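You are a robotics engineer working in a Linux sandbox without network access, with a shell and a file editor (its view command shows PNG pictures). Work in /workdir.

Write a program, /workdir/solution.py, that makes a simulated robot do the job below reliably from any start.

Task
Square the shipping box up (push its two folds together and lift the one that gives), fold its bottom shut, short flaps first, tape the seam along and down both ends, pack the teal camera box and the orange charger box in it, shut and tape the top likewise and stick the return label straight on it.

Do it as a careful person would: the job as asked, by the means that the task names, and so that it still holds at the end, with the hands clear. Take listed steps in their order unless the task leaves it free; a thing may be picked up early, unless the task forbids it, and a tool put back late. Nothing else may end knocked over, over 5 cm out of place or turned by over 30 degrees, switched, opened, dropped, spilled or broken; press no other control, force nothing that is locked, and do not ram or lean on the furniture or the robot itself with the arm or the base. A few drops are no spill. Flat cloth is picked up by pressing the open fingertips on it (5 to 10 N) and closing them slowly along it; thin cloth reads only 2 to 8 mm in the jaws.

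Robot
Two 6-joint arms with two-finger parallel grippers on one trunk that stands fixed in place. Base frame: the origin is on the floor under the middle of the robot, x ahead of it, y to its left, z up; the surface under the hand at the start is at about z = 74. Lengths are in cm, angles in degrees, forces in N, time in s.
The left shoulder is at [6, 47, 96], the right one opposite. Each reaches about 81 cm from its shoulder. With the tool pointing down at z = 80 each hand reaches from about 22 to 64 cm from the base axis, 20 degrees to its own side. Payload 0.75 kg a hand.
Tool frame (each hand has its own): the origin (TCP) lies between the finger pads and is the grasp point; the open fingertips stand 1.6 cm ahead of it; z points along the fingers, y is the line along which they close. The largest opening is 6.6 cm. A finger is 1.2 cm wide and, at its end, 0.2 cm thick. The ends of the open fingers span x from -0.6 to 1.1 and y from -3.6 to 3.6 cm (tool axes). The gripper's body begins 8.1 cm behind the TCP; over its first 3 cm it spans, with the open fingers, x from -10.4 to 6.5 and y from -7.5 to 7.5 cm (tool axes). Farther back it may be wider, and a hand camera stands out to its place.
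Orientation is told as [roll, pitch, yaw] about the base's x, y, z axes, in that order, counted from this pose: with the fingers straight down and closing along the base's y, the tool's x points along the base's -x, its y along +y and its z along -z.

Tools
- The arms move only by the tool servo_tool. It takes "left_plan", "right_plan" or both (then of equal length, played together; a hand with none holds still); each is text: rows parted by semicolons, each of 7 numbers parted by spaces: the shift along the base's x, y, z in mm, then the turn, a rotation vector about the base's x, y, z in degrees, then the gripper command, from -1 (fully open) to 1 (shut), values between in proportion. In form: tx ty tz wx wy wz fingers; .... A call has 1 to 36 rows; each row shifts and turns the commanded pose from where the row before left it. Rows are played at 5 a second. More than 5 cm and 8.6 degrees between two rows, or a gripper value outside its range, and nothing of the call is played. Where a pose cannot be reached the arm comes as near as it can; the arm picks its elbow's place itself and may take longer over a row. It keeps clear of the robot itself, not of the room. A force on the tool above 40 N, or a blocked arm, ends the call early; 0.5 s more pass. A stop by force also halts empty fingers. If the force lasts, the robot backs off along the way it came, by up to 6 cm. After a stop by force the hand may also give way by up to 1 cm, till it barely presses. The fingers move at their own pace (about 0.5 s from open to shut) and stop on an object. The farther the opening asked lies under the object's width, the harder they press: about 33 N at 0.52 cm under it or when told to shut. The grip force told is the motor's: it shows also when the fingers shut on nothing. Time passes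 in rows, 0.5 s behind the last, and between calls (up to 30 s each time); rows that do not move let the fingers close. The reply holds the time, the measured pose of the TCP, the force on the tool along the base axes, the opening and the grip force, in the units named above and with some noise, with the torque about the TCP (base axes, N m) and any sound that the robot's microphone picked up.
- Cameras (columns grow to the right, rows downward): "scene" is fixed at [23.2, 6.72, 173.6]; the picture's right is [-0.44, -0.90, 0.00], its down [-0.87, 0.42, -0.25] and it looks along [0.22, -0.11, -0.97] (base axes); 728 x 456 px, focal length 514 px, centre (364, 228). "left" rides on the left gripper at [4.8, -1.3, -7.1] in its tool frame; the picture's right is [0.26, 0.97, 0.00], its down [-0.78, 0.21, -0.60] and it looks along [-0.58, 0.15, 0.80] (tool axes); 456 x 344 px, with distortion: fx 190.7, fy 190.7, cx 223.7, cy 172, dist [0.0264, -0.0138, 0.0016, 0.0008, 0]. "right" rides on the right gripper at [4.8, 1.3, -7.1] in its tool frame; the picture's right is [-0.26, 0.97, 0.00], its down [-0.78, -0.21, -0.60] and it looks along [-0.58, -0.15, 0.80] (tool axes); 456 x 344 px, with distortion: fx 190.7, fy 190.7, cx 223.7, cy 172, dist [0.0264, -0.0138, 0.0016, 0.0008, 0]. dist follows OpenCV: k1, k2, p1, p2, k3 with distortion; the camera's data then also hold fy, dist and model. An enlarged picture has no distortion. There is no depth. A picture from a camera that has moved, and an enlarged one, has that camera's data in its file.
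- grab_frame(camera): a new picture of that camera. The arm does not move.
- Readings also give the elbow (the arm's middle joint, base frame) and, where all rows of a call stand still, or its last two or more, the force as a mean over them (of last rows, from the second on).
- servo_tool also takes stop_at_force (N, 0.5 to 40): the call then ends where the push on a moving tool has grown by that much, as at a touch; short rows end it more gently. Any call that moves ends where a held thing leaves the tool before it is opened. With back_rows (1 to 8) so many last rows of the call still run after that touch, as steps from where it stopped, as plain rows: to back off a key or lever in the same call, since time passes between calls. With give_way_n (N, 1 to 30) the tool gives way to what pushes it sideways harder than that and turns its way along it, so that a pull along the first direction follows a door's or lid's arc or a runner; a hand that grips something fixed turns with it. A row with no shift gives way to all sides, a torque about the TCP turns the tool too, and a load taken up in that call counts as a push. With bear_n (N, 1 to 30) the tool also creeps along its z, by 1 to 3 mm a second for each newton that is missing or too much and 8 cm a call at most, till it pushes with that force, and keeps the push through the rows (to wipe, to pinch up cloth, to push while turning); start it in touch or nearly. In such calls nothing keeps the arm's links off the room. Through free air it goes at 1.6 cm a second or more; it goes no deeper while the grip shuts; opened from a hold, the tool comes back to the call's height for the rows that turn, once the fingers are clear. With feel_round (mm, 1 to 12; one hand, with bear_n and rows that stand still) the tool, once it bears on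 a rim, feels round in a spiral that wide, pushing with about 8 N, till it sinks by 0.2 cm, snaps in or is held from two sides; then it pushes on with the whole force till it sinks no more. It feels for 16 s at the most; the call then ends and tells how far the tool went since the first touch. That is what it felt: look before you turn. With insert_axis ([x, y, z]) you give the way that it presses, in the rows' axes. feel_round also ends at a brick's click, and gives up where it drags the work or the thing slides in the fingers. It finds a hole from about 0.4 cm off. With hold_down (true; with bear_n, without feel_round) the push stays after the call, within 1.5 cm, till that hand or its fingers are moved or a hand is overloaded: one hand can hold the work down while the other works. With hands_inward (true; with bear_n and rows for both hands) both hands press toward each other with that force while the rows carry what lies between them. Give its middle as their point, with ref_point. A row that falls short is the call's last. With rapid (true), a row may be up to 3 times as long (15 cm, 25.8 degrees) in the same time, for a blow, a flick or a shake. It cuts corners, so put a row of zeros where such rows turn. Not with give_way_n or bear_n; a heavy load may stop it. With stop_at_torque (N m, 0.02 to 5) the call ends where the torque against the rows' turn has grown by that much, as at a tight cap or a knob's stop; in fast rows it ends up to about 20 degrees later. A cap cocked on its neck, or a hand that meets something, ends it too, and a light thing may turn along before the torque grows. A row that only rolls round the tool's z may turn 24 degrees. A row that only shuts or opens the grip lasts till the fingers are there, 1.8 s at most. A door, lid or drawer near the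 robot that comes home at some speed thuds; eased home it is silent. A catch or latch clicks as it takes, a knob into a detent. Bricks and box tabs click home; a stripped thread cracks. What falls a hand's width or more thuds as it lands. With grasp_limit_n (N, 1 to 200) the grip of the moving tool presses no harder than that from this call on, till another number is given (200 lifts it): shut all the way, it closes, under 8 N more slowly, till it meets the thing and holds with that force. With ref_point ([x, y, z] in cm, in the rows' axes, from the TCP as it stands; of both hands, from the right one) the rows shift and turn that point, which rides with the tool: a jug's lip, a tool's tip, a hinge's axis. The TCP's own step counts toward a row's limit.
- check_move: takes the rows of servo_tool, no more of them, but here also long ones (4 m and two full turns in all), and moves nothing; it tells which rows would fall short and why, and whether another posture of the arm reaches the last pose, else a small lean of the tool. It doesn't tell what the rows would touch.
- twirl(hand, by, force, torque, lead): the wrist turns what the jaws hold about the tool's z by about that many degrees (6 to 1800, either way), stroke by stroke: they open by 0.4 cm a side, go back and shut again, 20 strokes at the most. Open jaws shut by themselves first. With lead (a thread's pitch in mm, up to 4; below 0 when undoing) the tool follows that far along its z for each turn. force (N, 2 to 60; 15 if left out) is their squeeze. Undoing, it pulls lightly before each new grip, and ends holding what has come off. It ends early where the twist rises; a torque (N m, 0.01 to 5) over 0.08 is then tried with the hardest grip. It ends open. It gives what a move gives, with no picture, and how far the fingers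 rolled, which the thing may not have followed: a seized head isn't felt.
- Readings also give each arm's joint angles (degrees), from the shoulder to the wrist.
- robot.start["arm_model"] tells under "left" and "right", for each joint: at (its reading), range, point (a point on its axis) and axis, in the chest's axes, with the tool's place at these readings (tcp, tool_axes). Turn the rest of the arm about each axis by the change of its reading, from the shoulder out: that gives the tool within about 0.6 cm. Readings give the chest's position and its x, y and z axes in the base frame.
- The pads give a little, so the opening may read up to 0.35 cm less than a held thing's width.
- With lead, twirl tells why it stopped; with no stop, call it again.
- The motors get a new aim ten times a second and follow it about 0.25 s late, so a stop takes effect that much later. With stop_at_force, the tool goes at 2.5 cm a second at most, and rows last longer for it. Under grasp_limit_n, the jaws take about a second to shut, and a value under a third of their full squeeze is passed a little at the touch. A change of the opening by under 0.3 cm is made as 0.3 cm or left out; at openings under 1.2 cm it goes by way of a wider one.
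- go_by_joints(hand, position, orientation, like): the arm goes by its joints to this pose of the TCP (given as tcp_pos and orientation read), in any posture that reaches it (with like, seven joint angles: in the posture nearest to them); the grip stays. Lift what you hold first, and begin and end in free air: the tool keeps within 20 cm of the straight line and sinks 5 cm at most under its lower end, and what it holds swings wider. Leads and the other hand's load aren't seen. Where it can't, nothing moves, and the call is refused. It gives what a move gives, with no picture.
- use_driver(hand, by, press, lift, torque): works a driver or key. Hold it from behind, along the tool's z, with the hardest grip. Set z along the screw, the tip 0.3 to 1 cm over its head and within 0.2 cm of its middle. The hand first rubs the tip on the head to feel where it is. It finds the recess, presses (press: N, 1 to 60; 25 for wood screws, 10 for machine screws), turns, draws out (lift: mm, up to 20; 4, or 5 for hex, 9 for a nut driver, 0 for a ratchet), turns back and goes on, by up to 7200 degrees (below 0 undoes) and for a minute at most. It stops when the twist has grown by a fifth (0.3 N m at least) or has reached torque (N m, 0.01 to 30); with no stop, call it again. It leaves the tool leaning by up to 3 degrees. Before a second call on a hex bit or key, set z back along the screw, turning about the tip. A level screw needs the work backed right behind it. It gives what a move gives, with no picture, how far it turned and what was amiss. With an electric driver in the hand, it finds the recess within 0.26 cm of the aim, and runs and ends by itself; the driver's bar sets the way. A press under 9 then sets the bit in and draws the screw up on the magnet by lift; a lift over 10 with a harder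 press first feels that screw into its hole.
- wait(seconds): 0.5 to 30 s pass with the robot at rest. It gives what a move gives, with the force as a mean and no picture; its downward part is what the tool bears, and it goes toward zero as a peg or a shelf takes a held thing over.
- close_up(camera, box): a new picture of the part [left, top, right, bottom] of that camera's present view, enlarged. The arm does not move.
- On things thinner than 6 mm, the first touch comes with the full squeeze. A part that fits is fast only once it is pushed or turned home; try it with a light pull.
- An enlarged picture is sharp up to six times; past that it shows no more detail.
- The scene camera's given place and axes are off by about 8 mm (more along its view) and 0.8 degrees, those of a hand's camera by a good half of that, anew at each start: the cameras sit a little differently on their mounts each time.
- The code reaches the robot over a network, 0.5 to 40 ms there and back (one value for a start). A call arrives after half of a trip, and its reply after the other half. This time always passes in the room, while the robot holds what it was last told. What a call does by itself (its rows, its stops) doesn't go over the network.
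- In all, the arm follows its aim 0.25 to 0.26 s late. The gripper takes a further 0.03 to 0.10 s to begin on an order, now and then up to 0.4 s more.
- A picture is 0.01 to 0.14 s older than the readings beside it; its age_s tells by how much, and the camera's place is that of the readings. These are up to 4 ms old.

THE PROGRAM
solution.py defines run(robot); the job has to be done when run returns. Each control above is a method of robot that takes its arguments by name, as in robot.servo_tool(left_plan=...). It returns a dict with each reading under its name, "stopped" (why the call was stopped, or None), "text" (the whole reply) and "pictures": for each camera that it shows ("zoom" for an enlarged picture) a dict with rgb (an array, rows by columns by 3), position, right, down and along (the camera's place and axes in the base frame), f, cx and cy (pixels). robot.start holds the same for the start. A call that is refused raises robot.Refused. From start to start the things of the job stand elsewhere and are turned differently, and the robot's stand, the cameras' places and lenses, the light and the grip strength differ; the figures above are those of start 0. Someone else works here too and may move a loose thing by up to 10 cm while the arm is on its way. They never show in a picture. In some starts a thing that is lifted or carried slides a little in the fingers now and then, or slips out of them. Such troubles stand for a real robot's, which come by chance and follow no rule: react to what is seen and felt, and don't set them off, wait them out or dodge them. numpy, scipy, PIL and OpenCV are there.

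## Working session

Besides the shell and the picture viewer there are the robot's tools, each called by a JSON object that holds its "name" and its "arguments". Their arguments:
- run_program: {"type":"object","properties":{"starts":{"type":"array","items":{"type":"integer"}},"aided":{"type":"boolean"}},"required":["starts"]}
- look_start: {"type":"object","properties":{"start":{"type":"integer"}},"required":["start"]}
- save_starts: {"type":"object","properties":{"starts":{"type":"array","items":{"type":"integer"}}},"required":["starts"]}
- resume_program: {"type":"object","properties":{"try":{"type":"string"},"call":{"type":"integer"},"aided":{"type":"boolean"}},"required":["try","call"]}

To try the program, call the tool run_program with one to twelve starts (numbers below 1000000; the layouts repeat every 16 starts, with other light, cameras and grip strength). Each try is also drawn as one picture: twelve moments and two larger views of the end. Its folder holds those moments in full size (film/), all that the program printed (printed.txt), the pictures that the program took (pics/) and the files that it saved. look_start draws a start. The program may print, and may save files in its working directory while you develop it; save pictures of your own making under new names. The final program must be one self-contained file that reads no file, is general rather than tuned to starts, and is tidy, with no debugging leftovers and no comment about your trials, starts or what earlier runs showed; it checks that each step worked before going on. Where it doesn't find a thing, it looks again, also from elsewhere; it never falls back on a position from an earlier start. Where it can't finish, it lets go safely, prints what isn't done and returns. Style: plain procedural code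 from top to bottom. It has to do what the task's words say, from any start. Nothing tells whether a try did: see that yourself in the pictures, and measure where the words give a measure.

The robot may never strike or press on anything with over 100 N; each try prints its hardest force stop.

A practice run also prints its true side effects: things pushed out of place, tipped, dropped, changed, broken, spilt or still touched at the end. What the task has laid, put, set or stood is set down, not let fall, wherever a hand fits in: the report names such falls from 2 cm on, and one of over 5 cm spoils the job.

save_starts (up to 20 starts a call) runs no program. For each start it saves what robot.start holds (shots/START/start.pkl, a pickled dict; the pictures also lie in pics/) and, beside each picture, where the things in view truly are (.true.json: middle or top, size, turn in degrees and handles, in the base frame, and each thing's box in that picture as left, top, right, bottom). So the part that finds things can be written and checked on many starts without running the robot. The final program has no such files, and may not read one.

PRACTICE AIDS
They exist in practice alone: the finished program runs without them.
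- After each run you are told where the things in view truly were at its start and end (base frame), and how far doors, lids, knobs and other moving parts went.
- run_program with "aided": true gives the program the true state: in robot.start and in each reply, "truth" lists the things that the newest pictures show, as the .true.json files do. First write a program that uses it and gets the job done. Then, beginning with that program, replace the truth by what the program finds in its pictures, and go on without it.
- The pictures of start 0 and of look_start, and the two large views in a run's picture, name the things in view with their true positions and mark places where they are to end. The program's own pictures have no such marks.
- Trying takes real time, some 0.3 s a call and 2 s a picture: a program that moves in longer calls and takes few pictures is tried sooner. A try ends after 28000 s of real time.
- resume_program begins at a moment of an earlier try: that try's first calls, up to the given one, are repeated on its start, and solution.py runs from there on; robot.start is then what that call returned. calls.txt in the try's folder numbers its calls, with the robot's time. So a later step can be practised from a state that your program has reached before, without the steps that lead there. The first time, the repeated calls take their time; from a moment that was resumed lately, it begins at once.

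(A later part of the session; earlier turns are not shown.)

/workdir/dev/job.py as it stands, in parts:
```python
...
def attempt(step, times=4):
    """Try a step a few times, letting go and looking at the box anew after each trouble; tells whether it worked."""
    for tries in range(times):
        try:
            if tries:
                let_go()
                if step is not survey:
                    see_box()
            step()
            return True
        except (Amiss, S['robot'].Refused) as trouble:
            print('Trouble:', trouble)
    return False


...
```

```bash
cd /workdir && ./s 117_start24 200 120 | grep -v "saw tape\|saw s \|saw sr" | sed 's/ | T c=/ T/' | cut -c1-125; for n in 25 2 1 6; do grep -E "Trouble|MARK|>>" runs/117_start$n/log.txt | cut -c1-60 | tr '\n' '|' | sed 's/MARK //g; s/Trouble: //g'; echo; done
```

```text
== 117_start24
MARK survey 0 t=0
[129] saw slr 40.4 -21.6 90 q=0.34/0.95 w3 f0 0 -3 0 T41.5 -21.5 74.2 y-90 t0 wL=2
MARK loosen_creases 129 t=246
[165] saw slr 36.8 -5.1 108 q=0.33/0.94 w3 f0 0 -6 0 T37.8 -4.9 74.2 y-71 t0
[221] saw slr 37.6 -4.9 113 q=0.31/0.98 w3 f0 0 -84 0 T38.6 -4.8 74.2 y-67 t0 bK=-82
MARK square_up 221 t=388
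[255] saw slr 39.4 -12.0 100 q=0.33/0.94 w3 f0 0 -84 0 T40.4 -11.8 74.2 y-80 t0 bK=-82
[289] saw slr 39.4 -12.0 100 q=0.29/0.95 w14 f0 0 -84 0 T40.4 -11.8 74.2 y-80 t0 bK=-82 bR=-1 wL=12
[317] saw slr 40.5 -16.7 98 q=0.29/0.94 w38 f0 0 -78 0 T41.3 -16.4 74.2 y-82 t0 bK=-78 bR=-0 tL=-0 wL=36
[350] saw slr 41.1 -17.8 99 q=0.29/0.97 w80 f0 0 -78 0 T42.0 -17.3 74.2 y-81 t0 bF=1 bK=-75 bR=-0 tF=1 tK=-1 tL=1 w
MARK stand_box 350 t=629
[366] saw slr 39.2 -9.5 83 q=0.42/0.93 w88 f0 -3 -69 0 T32.0 -8.0 87.1 y-97 t90 bF=1 bK=-75 tF=2 tK=-1 wL=88
[383] saw slr 42.0 -6.8 161 q=0.38/0.91 w88 f0 -3 -75 0 T39.9 -14.3 87.1 y-18 t90 bF=1 bK=-75 bR=1 tF=1 tL=1 wL=87
MARK fold_bottom_short_flaps 383 t=694
[404] saw slr 42.0 -6.0 160 q=0.36/0.93 w90 f0 12 -72 15 T40.0 -13.7 87.1 y-20 t90 bF=1 bK=-75 bL=13 bR=14 wL=90
[424] saw slr 41.5 -5.8 160 q=0.38/0.95 w90 f0 87 -72 93 T39.4 -13.4 87.1 y-19 t90 bF=1 bK=-75 bL=88 bR=92 tL=1 wL=
MARK seal_bottom 424 t=805
[475] still tape d=0.3 -0.7 q=0.36/0.74
[519] >> heard: snap @ tape/use_gun/tape_seam:1766
[520] tape False [(2, 0), (12, 0), (0, 1)] grip 33
[560] >> heard: snap, rip, rip @ tape/use_gun/tape_seam:1766
[575] >> heard: snap @ tape/use_gun/tape_seam:1766
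[583] >> heard: snap @ tape/use_gun/tape_seam:1766
[584] tape False [(0, 0), (6, 2), (1, 1)] grip 33
[601] saw slr 42.0 -13.5 167 q=0.22/0.97 w90 f90 90 90 90 T41.2 -21.3 87.1 y-12 t90 bF=90 bK=90 bL=90 bR=91 tF=1 tK
Trouble: the tape has not run all the way
[607] saw slr 42.0 -13.5 167 q=0.21/0.95 w90 f90 90 90 90 T41.2 -21.3 87.1 y-12 t90 bF=90 bK=90 bL=90 bR=91 tF=1 tK
[684] >> heard: snap @ tape/use_gun/tape_seam:1766
[685] tape False [(3, 0), (11, 0), (0, 1)] grip 33
[744] >> heard: snap @ tape/use_gun/tape_seam:1766
[745] tape True [(3, 0), (11, 0), (1, 1)] grip 33
[763] saw slr 41.9 -13.3 168 q=0.21/0.95 w90 f90 90 90 90 T41.2 -21.2 87.1 y-12 t90 bF=90 bK=90 bL=90 bR=91 tF=1 tL
MARK turn_upright 763 t=1495
[788] saw slr 36.7 -5.3 168 q=0.35/0.99 w90 f0 -3 0 0 T35.8 -13.4 79.3 y168 t90 bF=90 tF=1 tK=1 tL=1 wL=89
MARK open_top 788 t=1557
[810] saw slr 34.4 0.9 179 q=0.36/0.94 w90 f-27 -3 -30 0 T35.2 -7.1 79.2 y180 t90 tF=-27 tK=-27 tL=1
MARK pack_teal 810 t=1610
[840] saw slr 34.4 1.0 180 q=0.35/0.98 w90 f-27 0 -30 0 T35.2 -7.0 79.3 y179 t90 tF=-27 tK=-27 tL=1
[843] saw teal slr 28.9 -0.2 89 q=0.27/1.00  | T 29.9 -0.1 76.8 y-90.0 t0
MARK pack_orange 843 t=1659
[873] saw slr 34.1 1.0 179 q=0.35/0.98 w90 f-27 0 -30 0 T35.1 -7.1 79.3 y179 t90 tF=-27 tK=-27 tL=1
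[876] saw orange slr 35.3 0.0 90 q=0.26/1.00  | T 36.3 0.2 76.3 y-90.0 t5
MARK seal_top 876 t=1708
[894] saw slr 43.5 -11.3 174 q=0.36/0.97 w90 f-27 0 -30 0 T43.9 -19.3 79.2 y174 t90 bF=90 bR=90 tF=-28 tK=-28 tL=1 
[980] >> heard: snap @ tape/use_gun/tape_seam:1766
[981] tape True [(3, 0), (11, 0), (1, 1)] grip 33
[998] saw slr 43.3 -11.2 174 q=0.21/0.99 w90 f90 90 90 90 T43.6 -19.3 79.2 y173 t90 bF=90 tF=90 tK=90 tL=90 tR=90 w
MARK put_label 998 t=2009
[1003] label_waits False q=0.32
[1015] label_waits False q=0.34
[1039] saw slr 43.4 -11.2 174 q=0.21/1.00 w90 f90 90 90 90 T43.8 -19.2 79.2 y174 t90 bF=90 tF=90 tK=90 tL=90 tR=90 
[1055] label_on_box None q=0.26
Trouble: the label does not show on the box
[1063] saw slr 43.6 -11.2 173 q=0.21/1.00 w90 f90 90 90 90 T43.8 -19.2 79.2 y174 t90 bF=90 tF=90 tK=90 tL=90 tR=90 
[1067] saw return sl 53.0 7.2 -1 q=0.31/1.00  | T 45.5 6.8 74.0 y-92.0 t0
[1068] label_waits False q=0.31
[1080] label_waits False q=0.34
[1104] saw slr 43.6 -11.0 174 q=0.22/1.00 w90 f90 90 90 90 T43.9 -19.0 79.2 y174 t90 bF=90 tF=90 tK=90 tL=90 tR=90 
[1120] label_on_box None q=0.26
Trouble: the label does not show on the box
GAVE UP put_label
MARK end 1120 t=2289
survey 0 t=0|make_room 37 t=72|the orange charger box has been moved|loosen_creases 122 t=220|square_up 224 t=364|[297] >> stopped in row 9 (right hand): the force on the too|stopped in row 9 (right hand): the force on the too|stand_box 366 t=628|fold_bottom_short_flaps 399 t=694|seal_bottom 440 t=807|the long flaps are not shut|the long flaps are not shut|end 510 t=966|
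survey 0 t=0|make_room 37 t=71|loosen_creases 99 t=179|[177] >> stopped in row 1 (right hand): the force on the too|stopped in row 1 (right hand): the force on the too|[178] >> right hand out of reach, approached as far as the a|square_up 250 t=399|stand_box 380 t=642|fold_bottom_short_flaps 414 t=709|seal_bottom 455 t=822|the long flaps are not shut|the long flaps are not shut|end 525 t=982|
survey 0 t=0|make_room 38 t=72|loosen_creases 102 t=176|square_up 203 t=323|stand_box 299 t=511|fold_bottom_short_flaps 335 t=582|[366] >> stopped in row 9 (right hand): the force on the too|stopped in row 9 (right hand): the force on the too|[367] >> right hand out of reach, approached as far as the a|seal_bottom 393 t=728|the long flaps are not shut|the long flaps are not shut|end 464 t=885|
survey 0 t=0|make_room 38 t=71|loosen_creases 102 t=181|square_up 205 t=327|stand_box 300 t=519|fold_bottom_short_flaps 336 t=588|seal_bottom 377 t=699|the long flaps are not shut|the long flaps are not shut|end 448 t=854|
```

```bash
cd /workdir && wc -l dev/*.py && cat dev/steps.py
```

```text
     2 dev/all.py
   388 dev/core.py
   113 dev/dbg.py
    17 dev/e1.py
    15 dev/e10.py
    26 dev/e11.py
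    18 dev/e12.py
    35 dev/e13.py
    10 dev/e14.py
    50 dev/e15.py
    17 dev/e16.py
    11 dev/e17.py
    20 dev/e18.py
     9 dev/e19.py
    15 dev/e2.py
     6 dev/e20.py
     4 dev/e21.py
    16 dev/e22.py
     4 dev/e23.py
     4 dev/e24.py
    17 dev/e25.py
    39 dev/e26.py
     7 dev/e27.py
     5 dev/e28.py
    18 dev/e29.py
    24 dev/e3.py
     8 dev/e30.py
    17 dev/e31.py
    10 dev/e32.py
    12 dev/e33.py
     5 dev/e34.py
    13 dev/e35.py
     9 dev/e36.py
    11 dev/e37.py
    13 dev/e38.py
    18 dev/e39.py
    15 dev/e4.py
    22 dev/e40.py
    14 dev/e41.py
    14 dev/e42.py
    19 dev/e43.py
    11 dev/e44.py
    20 dev/e45.py
    12 dev/e46.py
    20 dev/e47.py
    11 dev/e48.py
    22 dev/e49.py
    18 dev/e5.py
    17 dev/e6.py
    19 dev/e7.py
    21 dev/e8.py
    19 dev/e9.py
   201 dev/fit.py
    18 dev/gunlib.py
   265 dev/job.py
   187 dev/lib0.py
     2 dev/once.py
    15 dev/ov.py
   226 dev/see.py
     6 dev/st.py
   638 dev/steps.py
   467 dev/steps_old.py
    38 dev/stub.py
     9 dev/sub.py
    82 dev/t_ba.py
    23 dev/t_ba2.py
    17 dev/t_ba3.py
    73 dev/t_cal.py
    19 dev/t_cal2.py
    21 dev/t_cal3.py
    15 dev/t_cov.py
    39 dev/t_design.py
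    31 dev/t_design2.py
    12 dev/t_e.py
    18 dev/t_edge.py
    20 dev/t_fit.py
     8 dev/t_fk.py
    10 dev/t_flat.py
    33 dev/t_gun.py
    30 dev/t_gun2.py
    19 dev/t_gun3.py
    22 dev/t_gun4.py
    18 dev/t_gun5.py
    23 dev/t_gun6.py
    32 dev/t_gunfit.py
    22 dev/t_lay.py
    11 dev/t_pl.py
    28 dev/t_reach.py
    10 dev/t_roll.py
    20 dev/t_room.py
    11 dev/t_stiff.py
    18 dev/t_things.py
    12 dev/t_tilt.py
    13 dev/t_top.py
    15 dev/t_v1.py
    12 dev/t_v2.py
     6 dev/t_v3.py
     9 dev/t_v4.py
     8 dev/t_v5.py
    33 dev/t_v6.py
     6 dev/t_v7.py
    13 dev/t_z.py
    33 dev/truecam.py
   185 dev/vision.py
    24 dev/vt.py
  4406 total
TAKE, GRASP = turn(Y, 97), turn(Y, 94)      # the tool's axes in those of the tape gun: as it lies, as it hangs
HOLD = np.array([.8, -1.7, -6.5])           # the TCP in the gun's axes
NOSE = GRASP.T @ ([0, -5, 14] - HOLD)       # the gun's roller in the tool's axes
ON_FLAPS, UPRIGHT = 18.1, 10.3              # the height of the box's upper rim as it stands on its open flaps, and upright
CARD = (.1, .6)                             # what a pinched flap reads in the jaws


def lean(toward, degrees):
    """The way the fingers point when they lean by so much from straight down toward this level direction."""
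    return toward * sin(degrees) - Z * cos(degrees)


def either_roll(hand, tips, z, **side):
    """Of the two ways to roll the tool about z, the one that suits these fingertip places better."""
    axes = tool(z, **side)
    return max((axes, axes @ np.diag([-1, -1, 1])),
               key=lambda a: min(posture(hand, [(at_tip(t, a), a) for t in tips])[1], 15) - 20 * a[2, 0])


def drag_flat(to, yaw):
    """Press on the flat box with both hands and slide it to its place; the left hand stays on it.

    Where that hand doesn't reach the middle of the upper wall, it makes do with a nearer spot; tells whether it did reach."""
    c, u, v = frame()
    spin = turn(Z, wrap(yaw - bearing(u)))

    def pressing(hand, spot, toward, slant):
        axes = either_roll(hand, [c + spot, to + spin @ spot], lean(toward, slant), y=np.cross(toward, Z))
        return [(at_tip(place + m @ spot + up * Z, m @ axes), m @ axes)
                for place, m, up in ((c, np.eye(3), 10), (c, np.eye(3), 1.2), (to, spin, 1.2))]
    inward = unit((to - S['shoulder']['left']) * [1, 1, 0])
    choices = [pressing('left', spot, toward, 40) for spot, toward in ((-u, -u), (-u, inward), (7 * u - 2 * v, inward), (9 * u - 9 * v, inward))]
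    ways = dict(left=max(choices, key=lambda way: min(posture('left', way)[1], 5)), right=pressing('right', 2 * v - 20 * u, u, 15))
    ready(**ways)
    still_there(BOX)
    move(**{hand: [(way[1][0] + 4 * Z, None, OPEN), (way[1][0] + 1.2 * Z,)] for hand, way in ways.items()}, step=2)
    heights = {hand: touch(hand)[2] for hand in HANDS}
    ends = {hand: np.append(way[2][0][:2], heights[hand]) for hand, way in ways.items()}
    move(**{hand: [(None, None, None, -8 * Z), (ends[hand], way[2][1])] for hand, way in ways.items()}, step=1.2, twist=3)
    for _ in range(3):
        lags = {hand: (ends[hand] - pose(hand)[0]) * [1, 1, 0] for hand in HANDS}
        if max(map(np.linalg.norm, lags.values())) > .5:
            move(**{hand: [(S['goal'][hand][0] + .8 * lags[hand],)] for hand in HANDS}, step=.5)
    move(**{hand: [((S['goal'][hand][0] + ends[hand]) / 2,)] for hand in HANDS})
    S['at'][BOX] = to, yaw
    go('right', push=FREE)
    move(right=[(S['goal']['right'][0] + 10 * Z,)], left=[(None, None, None, -20 * Z)])
    return ways['left'] is choices[0]


def pinning(c, u, v):
    """The poses in which the right fingertips come down on the lower long flap of the flat box."""
    pin = c - 8.3 * u - 8.3 * v
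    ways = [[(at_tip(pin + off, axes), axes) for off in (5 * Z - 3 * v, 1.6 * Z, .4 * Z)]
            for slant in (42, 38, 35, 32, 29, 26, 23) for axes in [tool(lean(unit(v + .3 * u), slant), x=-u)]]
    return max(ways, key=lambda way: min(posture('right', way)[1], 3))[:2]


def bend_back_flap():
    """Wedge a finger under the upper long flap on the robot's side and bend it back till it stands up by itself."""
    c, u, v = frame()
    edge, hinge = c - 16 * u - 13.1 * v, c - 16 * u - 5.1 * v + .9 * Z

    def wedging(point, slant):
        axes = tool(lean(v, slant), x=-u)
        return at_tip(point, axes) + 3.3 * axes[:, 1] * np.sign(axes[2, 1]), axes
    slant = max(range(50, 21, -4), key=lambda slant: min(posture('right', [wedging(edge - 1.2 * v + up * Z, slant) for up in (6, -.4)])[1], 3))
    at, axes = lambda point: wedging(point, slant)[0], wedging(edge, slant)[1]
    ready(right=[(at(edge - 8 * u + 15 * Z), axes), (at(edge), axes), (at(edge + 12 * v + 6 * Z), axes)])
    move(right=[(at(edge - 1.2 * v + 6 * Z), None, OPEN), (at(edge - 1.2 * v + 1.2 * Z),)], step=2)
    down = touch('right')
    off = Z * (down - at(edge))[2]
    go('right', down + .8 * Z)
    for ahead in (0, .6, 1.2, 1.8, 2.3):
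        creep('right', down + .42 * Z + ahead * v, Z)
    move(right=[(down + .9 * Z + 2.3 * v,), (down + Z + 3.7 * v,)], step=.3)
    arc = lambda a: at(hinge + 6 * (Z * sin(a) - v * cos(a))) + off
    move(right=[(arc(a),) for a in range(10, 161, 10)], step=1.1)
    call('wait', seconds=3)
    move(right=[(arc(a),) for a in (140, 120, 100, 80)] + [(arc(60) - 3 * v,), (arc(60) - 3 * v + 6 * Z,)], step=2)
    move(left=[(None, None, None, FREE), (S['goal']['left'][0] + 10 * Z + 6 * u,)])
    S['box']['flaps'] = (0, 0, -88, 0)


def crack_walls():
    """Pin the lower flap and lift the upper wall by its flap, so that the stiff new creases give."""
    c, u, v = frame()
    pin, hold = pinning(c, u, v), c - 7 * u - 5.4 * v + 6.8 * Z
    lifted = lambda a: hold + 16 * (u * (1 - cos(a)) + Z * sin(a))
    grasp = max(([(hold - 7 * axes[:, 2], axes), (hold, axes), (lifted(45), axes)]
                 for slant in (45, 52, 59) for axes in [either_roll('left', [hold], lean(-u, slant), y=v)]),
                key=lambda way: min(posture('left', way)[1], 4))
    ready(right=[(pin[0][0] + 8 * Z, pin[0][1]), *pin], left=grasp)
    still_there(BOX)
    move(right=[(None, None, SHUT), *pin], step=2)
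    touch('right')
    go('right', push=-20 * Z)
    move(left=[(None, None, gap(5)), (hold,)], step=2)
    pinch('left', *CARD, 'the flap')
    move(left=[(lifted(a),) for a in (5, 10, 20, 30, 45)], step=1.2)
    pinch('left', *CARD, 'the flap')
    go('right', push=FREE)
    move(right=[(S['goal']['right'][0] + Z,), (S['goal']['right'][0] - 4 * v + 5 * Z,)], step=2)
    move(left=[(lifted(a),) for a in (30, 20, 12)], step=1.5)
    set_grip('left', OPEN)
    move(left=[(S['goal']['left'][0] - 9 * S['goal']['left'][1][:, 2],)], right=[(S['goal']['right'][0] + 6 * Z,)])
    S['box']['wall'] = 10


def on_fold(knee, u, a, side, forked):
    """The right hand's pose on the rising fold, with the walls at angle a: forked over it, or behind it with the fingers' edges."""
    along = u * cos(a) - Z * sin(a)
    corner = knee - 16 * along - .45 * (u * sin(a) + Z * cos(a))
    if forked:
        tilt = 27 if a <= 90 else math.degrees(math.asin(.42 * sin(a)))
        axes = tool(lean(u, tilt), x=side * np.cross(u, Z))
        tip = corner + 2.5 * (axes[:, 2] if a < 90 - tilt else along) + 3.3 * (u * cos(tilt) + Z * sin(tilt))
    else:
        axes = tool(lean(u, np.interp(a, (10, 45, 90), (20, -2, -24))), x=side * u)
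        tip = corner + 2.2 * axes[:, 2] - (.85 * side + .25) * axes[:, 0]
    return at_tip(tip + max(S['table'] + .4 - tip[2], 0) * Z, axes), axes


def push_folds():
    """Push the box's two folds together, so that the right one rises: up to square, or if it is half up, so far past that it stays."""
    c, u, v = frame()
    forked, first = S['box']['wall'] > 27, max(S['box']['wall'] - 4, 6)
    angles = [first] + [a for a in range(16, 107 if forked else 80, 9) if a > first]
    slid = lambda a: (0 if forked else -5) * u * (cos(first) - cos(a))
    shove = lambda a: min(a / 4, 6) * unit((22 + 16 * cos(a)) * u - 16 * sin(a) * Z)
    shoving = lambda a, side, off=0.: on_fold(c - 11 * u + .35 * Z + slid(a) + off, u, a, side, forked)

    def stopping(a, side, off=0.):
        axes = tool(lean(unit(.15 * v - u), np.interp(a, (50, 106), (28, 49))), x=side * v)
        return at_tip(c + 11.2 * u + slid(a) + off, axes), axes
    rights = {side: [shoving(first, side, 12 * Z - 3 * u)] + [shoving(a, side) for a in (*angles, 131 if forked else 79)] for side in (-1, 1)}
    lefts = {side: [stopping(first, side, 16 * Z + 4 * u)] + [stopping(a, side) for a in angles] for side in (-1, 1)}
    right, left = (max(ways, key=lambda side: min(posture(hand, ways[side])[1], 4)) for hand, ways in (('right', rights), ('left', lefts)))
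    ready(right=rights[right], left=lefts[left])
    still_there(BOX)
    move(left=[(*stopping(first, left, 1.5 * u + 8 * Z), SHUT), stopping(first, left, 1.5 * u + 1.2 * Z)],
         right=[(*shoving(first, right, 5 * Z - 3 * u), OPEN), shoving(first, right, 2 * Z - 3 * u)], step=2)
    low = ((touch('left') - stopping(first, left)[0])[2] + (0 if forked else .25)) * Z
    go('right', *shoving(first, right, float(forked) * Z - 2 * u))
    for k in range(0, len(angles), 3):
        move(right=[(*shoving(a, right), None, shove(a)) for a in angles[k:k + 3]],
             left=[(*stopping(a, left, low), None, -(shove(a) @ u) * u - forked * Z) for a in angles[k:k + 3]], step=1.)
    S['at'][BOX], S['box']['wall'] = (c + slid(79), bearing(u)), 78 if forked else 38
    away = [(None, None, None, FREE), stopping(angles[-1], left, 3 * u + 7 * Z), stopping(70, left, 16 * u + 14 * Z)]
    if forked:
        go('right', push=2 * u - 8 * Z)
        move(left=away)
        move(right=[(*shoving(a, right), None, u - 6 * Z) for a in (115, 124, 131)], step=1.)
    call('wait', seconds=25 if forked else 5)
    move(right=[(*shoving(a, right), None, FREE) for a in (range(120, 60, -10) if forked else range(70, 19, -10))], step=1.5)
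    move(right=[(S['goal']['right'][0] + 8 * Z - 4 * u,)], left=None if forked else away)


def stand_up(to, yaw):
    """Pinch the right short flap of the lying box and roll the box onto its far end."""
    c, u, v = frame()
    spin, wall = wrap(yaw - bearing(u)), S['box']['wall']
    hold, heel = c - 10.8 * u - 10.2 * v + 11 * (Z * sin(wall) - u * cos(wall)), c + 13.1 * v - 8 * u * cos(wall)

    def rolled(axes, a, up=0.):
        m = turn(Z, spin * a / 90) @ turn(u, a)
        return heel + (to - 8 * heading(yaw - 90) - heel) * a / 90 + up * Z + m @ (hold - heel), m @ axes

    def way(axes):
        return [(hold - 7 * axes[:, 2] + 6 * Z - 8 * u, axes), (hold - 6 * axes[:, 2], axes)] + [rolled(axes, a, 1.) for a in range(0, 91, 10)]
    axes = max((turn(v, (90 - wall) * part) @ tool(lean(v, slant), x=-Z) for part in (1, .6, .2) for slant in (60, 56, 52, 48, 44)),
               key=lambda axes: min(posture('right', way(axes))[1], 6))
    ready(right=way(axes))
    still_there(BOX)
    move(right=[(hold - 6 * axes[:, 2], None, OPEN), (hold,)], step=2)
    pinch('right', *CARD, 'the short flap')
    move(right=way(axes)[2:], step=1.5, twist=4)
    S['at'][BOX], S['box']['rim'] = (to, yaw), ON_FLAPS
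    move(right=[rolled(axes, 90, -.2)], step=.4)
    set_grip('right', gap(4))
    pos, axes = S['goal']['right']
    go('right', pos + 6 * Z, leaning('right', pos + 6 * Z + TIP * axes[:, 2], axes))


def crease_short_flaps(to, yaw):
    """Pinch both short flaps, pull the box square in its place, and bend them in so far that they keep it square."""
    (c, u, _), rim, flaps = frame(), S['box']['rim'], S['box']['flaps']
    first, skew, spin = dict(zip(HANDS, flaps[1::2])), S['box']['wall'] - 90, wrap(yaw - bearing(u))

    def holding(hand, part, a, back=0., up=0.):
        along = turn(Z, spin * part) @ u
        across = turn(Z, skew * (1 - part)) @ np.cross(along, Z)
        m = turn(across, SIDE[hand] * a)
        axes = tool(lean(-SIDE[hand] * across, 50 if hand == 'left' else 36), x=Z)
        hinge = c + (to - c) * part + SIDE[hand] * 11.2 * along + (2.7 + SIDE[hand] * .5) * across + (rim + up) * Z
        return hinge + m @ (6 * Z - back * axes[:, 2]), m @ axes
    ways = {hand: [holding(hand, 0, a, 7), holding(hand, 0, a)] + [holding(hand, *place, 0, up) for *place, up in
                                                                   ((0, a, .4), (1, a, .4), (1, a, 0), *((1, k, 0) for k in (10, 20, 32)))]
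            for hand, a in first.items()}
    ready(**ways)
    still_there(BOX)
    move(**{hand: [(None, None, OPEN), way[1]] for hand, way in ways.items()}, step=2)
    move(**{hand: [(None, None, SHUT)] * 4 for hand in HANDS})
    for hand in HANDS:
        pinch(hand, *CARD, 'a short flap')
    move(**{hand: way[2:5] for hand, way in ways.items()}, step=.7, twist=3)
    S['at'][BOX] = to, yaw
    for k in (5, 6, 7):
        move(**{hand: [(*way[k], None, -3 * SIDE[hand] * heading(yaw))] for hand, way in ways.items()}, step=.4, twist=3)
    call('wait', seconds=3)
    S['box'].update(wall=90, flaps=(flaps[0], 18, flaps[2], 18))
    move(**{hand: [(*holding(hand, 1, 18), None, FREE), *[(None, None, gap(4))] * 3, holding(hand, 1, 18, 7)] for hand in HANDS}, step=1.5, twist=4)


def on_short_flap(hand, c, u, rim, a, off=0., hold=False):
    """The pose and push of a hand whose shut fingertips bear on its short flap at angle a, or stand off it.

    A hand that is to hold the flap ends near the hinge and leant back, out of the long flaps' way."""
    out = SIDE[hand] * u
    if hold:
        a = min(a, 124)
        radius, slant = np.interp(a, (0, 40, 100), (7, 6, 4.3)), np.interp(a, (0, 100), (30, 44))
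< truncated lines 330-450 >
....6, 1)])[1])
    way = [carried(axes, part, 1.2) for part in np.linspace(0, 1, 7)]
    ready(right=[(c + hold - 8 * axes[:, 2], axes), *way])
    still_there(BOX)
    move(right=[(None, None, OPEN), carried(axes, 0)], step=2)
    pinch('right', *CARD, 'the short flap')
    move(right=way, step=1.2, twist=4)
    S['at'][BOX] = to, yaw
    move(right=[carried(axes, 1, -.2)], step=.4)
    set_grip('right', gap(4))
    shift('right', -8 * S['goal']['right'][1][:, 2])


def spread_long_flaps(to, yaw, most=None):
    """Slide the box to its place by its long flaps; with most, bend them outward so far, so that a hand fits in between."""
    angles = long_flaps()
    far = {hand: min(a, most or a) for hand, a in angles.items()}
    rest = {hand: .55 * far[hand] + .45 * a for hand, a in angles.items()}
    at = pinch_long_flaps(far, to, yaw)
    move(**{hand: [at(hand, a) for a in (*np.linspace(angles[hand], far[hand], 5), *np.linspace(far[hand], rest[hand], 3))]
            for hand in HANDS}, step=.6, twist=4)
    S['box']['flaps'] = (rest['right'], S['box']['flaps'][1], rest['left'], S['box']['flaps'][3])
    move(**{hand: [(None, None, gap(4.5))] * 3 + [at(hand, rest[hand], 7)] for hand in HANDS}, step=2)


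def long_flaps():
    return dict(left=S['box']['flaps'][2], right=S['box']['flaps'][0])


def pinching(hand, c, u, rim, style, a, back=0.):
    """The pose in which a hand has its long flap, standing at angle a, between the fingers."""
    roll, slant = style
    m, axes = turn(u, -SIDE[hand] * a), tool(lean(-u, slant), x=roll * u)
    return c + (3 + 3.5 * SIDE[hand]) * u + SIDE[hand] * 8.2 * np.cross(u, Z) + rim * Z + m @ (5.5 * Z - back * axes[:, 2]), m @ axes


def pinch_long_flaps(then, to, yaw):
    """Pinch long flaps and slide the box to its place, ready to bend them to these angles.

    Gives a function for a hand's pose there, with its flap at some angle."""
    (c, u, _), rim, angles = frame(), S['box']['rim'], long_flaps()
    styles, ways, spin = {}, {}, wrap(yaw - bearing(u))
    for hand in then:
        choices = {style: [pinching(hand, c, u, rim, style, angles[hand], 7)]
                   + [pinching(hand, c + (to - c) * part, turn(Z, spin * part) @ u, rim + up, style, angles[hand])
                      for part, up in ((0, 0), (0, .5), (.5, .5), (1, .5), (1, 0))]
                   + [pinching(hand, to, heading(yaw), rim, style, a) for a in np.linspace(angles[hand], then[hand], 5)]
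                   for style in ((1, 28), (-1, 28), (1, 12), (-1, 12))}
        styles[hand] = max(choices, key=lambda style: posture(hand, choices[style])[1])
        ways[hand] = choices[styles[hand]]
    ready(**ways)
    still_there(BOX)
    move(**{hand: [(None, None, OPEN), way[1]] for hand, way in ways.items()}, step=2)
    move(**{hand: [(None, None, SHUT)] * 4 for hand in ways})
    for hand in ways:
        pinch(hand, *CARD, 'a long flap')
    if len(ways) == 2:
        move(**{hand: way[2:6] for hand, way in ways.items()}, step=.7, twist=3)
    S['at'][BOX] = to, yaw
    return lambda hand, a, back=0.: pinching(hand, to, heading(yaw), rim, styles[hand], a, back)


def gun_axes(m, psi):
    """The gun's axes when it is drawn along m with its nose sloping down and back by psi."""
    return tool(-m * cos(psi) - Z * sin(psi), y=-m * sin(psi) + Z * cos(psi))


def raising(g, yaw):
    """The hand's poses in which it raises the gun, lying at g, over its nose till it hangs."""
    g, lying = g + 2.9 * Z, tool(heading(yaw), y=heading(yaw + 90))
    nose = np.array([[x, -5 + 1.3 * sin(k), 14 + 1.3 * cos(k)] for x in (2.9, -2.5) for k in range(0, 360, 30)])
    foot, way = g + lying @ [0, -5, 14], []
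    for part in np.linspace(0, 1, 11):
        _, axes = between((g, lying), (g, gun_axes(frame()[1], 75)), part)
        pos = foot - 12 * part * X + max(-42 - foot[1], 0) * part ** 2 * Y + axes @ (HOLD - [0, -5, 14])
        pos[2] = S['table'] - ((nose - HOLD) @ axes[2]).min() + .2 * part
        way.append((pos, axes @ TAKE))
    return way


def take_gun():
    """Grip the lying gun by its handle and raise it."""
    way = raising(*S['at'][GUN])
    start, axes = way[0]
    ready(right=[(start + 12 * Z, axes), *way])
    still_there(GUN, 'scene', 'right')
    move(right=[(start - 5 * axes[:, 2], None, OPEN), (start,)], step=1.5)
    pinch('right', 1.8, 2.8, 'the tape gun')
    S['held'] = 'right'
    for part in (way[:3], way[3:6], way[6:]):
        move(right=part, step=1.2, twist=4)
    S['load']['right'] = (5.5, GRASP.T @ -HOLD, NOSE)
    shift('right', 12 * Z, step=1.5)


def tape_seam():
    """Draw the gun up the far wall, along the seam and down the near wall; tells whether the tape ran all the way.

    The roller presses on a wall when the hand is rolled on past the gun's slope, so that the handle wedges in the jaws.
    Running tape is heard to rip every other centimetre, and to snap where it breaks off."""
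    (c, m, v), rim, aim, steer = frame(), S['box']['rim'] + .2, 0., 0.

    def at(s, z, psi, push=FREE, cant=0.):
        axes = gun_axes(m, psi) @ GRASP
        return c + s * m + steer * v + (rim + z) * Z - axes @ NOSE, axes @ turn(Z, cant), None, push

    def roller():
        pos, axes = pose('right')
        gaping = max(S['now']['right_width'] - width, 0)
        torque = (axes.T @ S['now']['right_wrist_torque'])[2]
        return np.array([m, v, Z]) @ (pos + axes @ turn(Z, math.copysign(gaping * (50 - 31 * gaping), torque)) @ NOSE - c - rim * Z)

    def draw(*way, step=.4):
        nonlocal steer
        before = len(S['heard'])
        move(right=[at(*place) for place in way], step=step, twist=3)
        steer = np.clip(steer + .5 * (aim - roller()[1]), aim - 2, aim + 2)
        return S['heard'][before:]

    def on_wall(side, z, cant, psi=None):
        return draw((-12.65 * side, z, psi or 57 + 21 * side, 4.5 * side * m, side * cant))

    def wedge(side, depths, first=0.):
        """Go up and down a wall, rolling the hand on till the tape runs; gives the roll that keeps it running, or None."""
        for k, cant in enumerate(np.arange(first, max(most, first + 4), 3.5)):
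            if 'rip' in on_wall(side, depths[k % 2], cant):
                return cant + 3
        return None
    pos, axes = at(-14.8, -3.7, 78)[:2]
    move(right=[(pos - 14 * v, axes), (pos,)], step=1.5, twist=4)
    width, most = S['now']['right_width'], np.interp(S['now']['right_grasp_force'], (18, 33), (29, 15))
    for aim in (0, 1.4, -1.4):
        steer = aim
        draw((-14.3, -3.7, 78))
        draw((-13.2, -2.8, 78))
        cant = wedge(1, (-4.8, -2.6))
        if cant:
            break
        draw((-12.65, -3.7, 78), (-14.3, -3.7, 78))
    else:
        return False
    far = ''.join(on_wall(1, z, cant + k) for k, z in enumerate((-5.2, -3, -1.2, .2))).split('snap')[-1]
    S['heard'] = ''
    draw((-12.65, .4, 78, 3 * m))
    edge = roller()[0] + 1.3
    for high in (3.6, 4.4, 5.2):
        draw((edge - 1.3, high, 78, m), (edge + 2.2, high, 78))
        if roller()[0] > edge + .7:
            break
    draw((edge + 2.2, 2, 78), (edge + 2.2, 2, 78, -7 * Z))
    draw((edge + 5, 2, 78, -8 * Z))
    held = S['goal']['left'][0]
    aside = held + (5.7 - (held - c) @ v) * v
    if np.linalg.norm(aside - held) > 2:
        move(left=[(None, None, None, FREE), (held + 1.7 * Z,), (aside + 1.7 * Z,), (aside,), (None, None, None, -8 * Z)], step=.7)
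    for s, psi in ((-2, 72), (1, 66), (3.5, 60), (5.7, 53), (7.7, 46), (9.5, 38)):
        draw((s, min(roller()[2] - .15, 2), psi, -7.5 * Z), step=.5)
    level = roller()[2]
    for s in np.arange(10.1, 15.7, .6):
        draw((s, min(level, 2), 38, -7 * Z))
        if roller()[2] < level - .8:
            break
    draw((14, -1.5, 36), (13.2, -1.5, 36))
    cant, top = wedge(-1, (-3, -1.3)), S['heard']
    on_wall(-1, -3.2, cant or most)
    near = cant and wedge(-1, (-5, -3.2), cant)
    for psi in range(36, 73, 6):
        if on_wall(-1, -5, (near or most) - 2, psi).endswith('snap'):
            break
    move(right=[at(12.65, -5, psi), at(14.5, -5, psi), at(14.5, 5, 62)], step=1.)
    S['sounds'] = far, top, S['heard'][len(top):]
    return far.count('rip') >= 2 and top.count('rip') >= 8 and 'snap' not in top and bool(near)


def return_gun(g, yaw):
    """Lay the gun down at this place, the way that it was raised."""
    way, up = raising(g, yaw), S['goal']['right'][0] + 2.5 * Z
    pos, axes = way[-1]
    move(right=[(up, None, None, FREE), (up - max(up[1] + 32, 0) * Y,), (pos + 8 * Z, axes), (pos + 1.5 * Z,)], step=2, twist=5)
    S['load']['right'] = EMPTY
    move(right=way[::-1], step=1.2, twist=4)
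    set_grip('right', OPEN)
    S['held'] = None
    shift('right', 12 * Z)


def turn_over(to):
    """Hold the box between both hands by its long walls and roll it half round, its open end swinging toward the robot."""
    c, u, v = frame()
    corners = np.array([side * 11.2 * u + z * Z for side in (1, -1) for z in (-11.5, 6.8)])

    def holding(hand, a, out=0., up=0.):
        m, tilt = turn(v, a), np.interp(a, (0, 180), (13, -13))
        axes = turn(v, a + 20) @ tool(-SIDE[hand] * v * cos(tilt) - Z * sin(tilt), x=Z)
        return at_tip(c + (to - c) * a / 180 + (up - (corners @ m[2]).min()) * Z + SIDE[hand] * (8.2 + out) * v, axes), axes
    ways = {hand: [holding(hand, a, 0, .8) for a in range(0, 181, 10)] for hand in HANDS}
    ready(**{hand: [holding(hand, 0, 3, 8), *way] for hand, way in ways.items()})
    still_there(BOX)
    move(**{hand: [(*holding(hand, 0, 2), OPEN), holding(hand, 0, 1)] for hand in HANDS}, step=2)
    move(**{hand: [holding(hand, 0), (None, None, None, -10 * SIDE[hand] * v)] for hand in HANDS}, step=.4)
    for part in (slice(0, 5), slice(5, 10), slice(10, 15), slice(15, 19)):
        move(**{hand: way[part] for hand, way in ways.items()}, step=1.2, twist=5)
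    S['at'][BOX], S['box'] = (to, bearing(u)), dict(rim=UPRIGHT, wall=90, flaps=FLAT)
    move(**{hand: [holding(hand, 180, 0, -.7)] for hand in HANDS}, step=.4)
    move(**{hand: [(None, None, None, FREE), holding(hand, 180, 1.5), holding(hand, 180, 2, 6), holding(hand, 180, 7, 14)] for hand in HANDS}, step=1.2)


def holding_item(name, place, along, tilt, up=0., cant=0.):
    """The left hand's pose on a small box that stands at this place, with the hand's camera toward along."""
    pos = place + np.interp(tilt, (24, 44), (0, 2.2)) * along + (S['size'][name][2] - .3 + up) * Z
    axes = turn(along, cant) @ tool(lean(-along, tilt), x=along)
    return pos, leaning('left', pos + TIP * axes[:, 2], axes, 12 if up > 8 else 3)


def leeway(pos, axes, name):
    """How far the open hand stays from the label's feeder, and from the small box that it isn't after."""
    points, other = pos + np.vstack([FINGERS, BULK]) @ axes.T, TEAL if name == ORANGE else ORANGE
    return min(np.maximum(apart(points, thing), points[:, 2] - S['table'] - height).min() for thing, height in ((LABEL, 7.6), (other, 4.2)))


def move_item(name, tilts, lift, drop):
    """Take a small box by its long sides, lift it so high, and set it down by the way that drop gives for the hand's tilt."""
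    place, along, _ = frame(name)
    ways = [[holding_item(name, place, side * along, tilt, up) for up in (9, 0, lift)] + drop(tilt) for tilt in tilts for side in (1, -1)]
    way = max(ways, key=lambda way: min(posture('left', way)[1], 15) - 60 * abs(way[1][1][2, 1]) + 15 * min(leeway(*way[1], name), 1.2))
    ready(left=way)
    move(left=[(way[1][0] + 4.5 * Z, way[1][1], OPEN)], step=2)
    still_there(name, 'scene', 'left')
    move(left=way[1:2], step=.8)
    pinch('left', S['size'][name][2] - .6, S['size'][name][1] + .3, 'the ' + name)
    S['held'] = 'left'
    move(left=[(way[1][0] + 3 * Z,), *way[2:4]], step=2, twist=6)
    move(left=way[4:-1], step=1.2)
    go('left', way[-1][0] + Z, way[-1][1], step=.7)
    touch('left', reach=3)
    set_grip('left', gap(S['size'][name][1] + .8))
    S['held'] = None
    move(left=way[-2:2:-1], step=1.5)


def set_aside(name, to, yaw):
    move_item(name, (14, 24, 34, 44), 10, lambda tilt: [holding_item(name, to, heading(yaw), tilt, up) for up in (10, 3, 0)])
    S['at'][name] = to, yaw


def pack(name, slot, cant):
    """Set a small box down crosswise in the shipping box, so far along from its middle, the hand canted away from the wall."""
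    c, u, v = frame()
    move_item(name, (14,), 19, lambda tilt: [holding_item(name, c + s * u - v + .7 * Z, v, tilt, up + 2.5 * sin(cant), cant)
                                             for s, up in ((slot / 2, 19), (slot / 2, 12), (slot / 2, 5), (slot, 5), (slot, 0))])
    S['at'][name] = c + slot * u - v + .7 * Z, bearing(v)


def holding_label(tip, along, tilt, roll):
    """The left hand's pose with its fingertips at tip on a label that leaves them toward along, sloping down by tilt."""
    ahead = along * cos(tilt) - Z * sin(tilt)
    normal = along * sin(tilt) + Z * cos(tilt)
    axes = tool(turn(normal, -24) @ ahead, y=roll * normal)
    return at_tip(tip, axes), axes


def take_label():
    """Pinch the label where it overhangs the feeder and peel it off; gives the hand's roll."""
    (g, along, _), (c, u, v) = frame(LABEL), frame()
    tab = g + 7.5 * Z - 4.1 * along
    ways = {roll: [holding_label(tab - back * along + up * Z, along, 25, roll) for back, up in ((7, 8), (4, 0), (0, 0), (1, 4.5), (2, 10), (6, 16))]
            + [holding_label(c + 2 * u - 4 * v + up * Z, -u, tilt, roll) for up, tilt in ((23, 25), (13, 40))] for roll in (1, -1)}
    roll = max(ways, key=lambda roll: posture('left', ways[roll])[1])
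    way = ways[roll]
    ready(left=way)
    move(left=[(*way[1], gap(3.5))], step=2)
    still_there(LABEL, 'scene', 'left')
    move(left=[way[2]], step=.6)
    set_grip('left', SHUT, 4)
    move(left=way[3:6], step=.7)
    return roll


def stick_label(roll):
    """Lay the label on the right long flap, far end first, pin it there, let go of it and pat it down."""
    c, u, v = frame()
    middle, axes = c + (UPRIGHT + .2) * Z - 4.2 * v, tool(lean(unit(v + .3 * u), 35), x=-Z)
    held = lambda s, up, tilt=40: holding_label(middle + s * u + up * Z, -u, tilt, roll)
    on = lambda s, across, up=0., push=0.: (at_tip(middle + s * u + across * v + (up + .2) * Z, axes), axes, SHUT, -push * Z)
    ready(right=[on(-4, -6, 12), on(-5, 0), on(5, 0)])
    move(left=[held(1.2, 12, 25)], step=1.5, twist=4)
    move(left=[held(1.2, 6.3, 28), held(2, 5, 30), held(2.7, 3.7, 35), held(3.3, 2.5)], step=.4, twist=2)
    move(right=[on(-4.3, 0, 2), on(-4.3, 0), on(-4.3, 0, 0, 5)], step=1)
    set_grip('left', gap(1.5))
    move(left=[held(7, 3.5), held(11, 8)], step=.5)
    park('left')
    move(right=[on(-4.3, 0), on(-4.3, 0, 1.5)], step=.7)
    for across in (0, 2.3, -2.3):
        move(right=[on(s, across, up, push) for s in np.linspace(-4.6, 4.6, 3 if across else 5)
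                    for up, push in ((1.5, 0), (0, 0), (0, 8), (0, 8), (0, 8), (0, 0), (1.5, 0))], step=.8)
    shift('right', 8 * Z - 5 * v)
```

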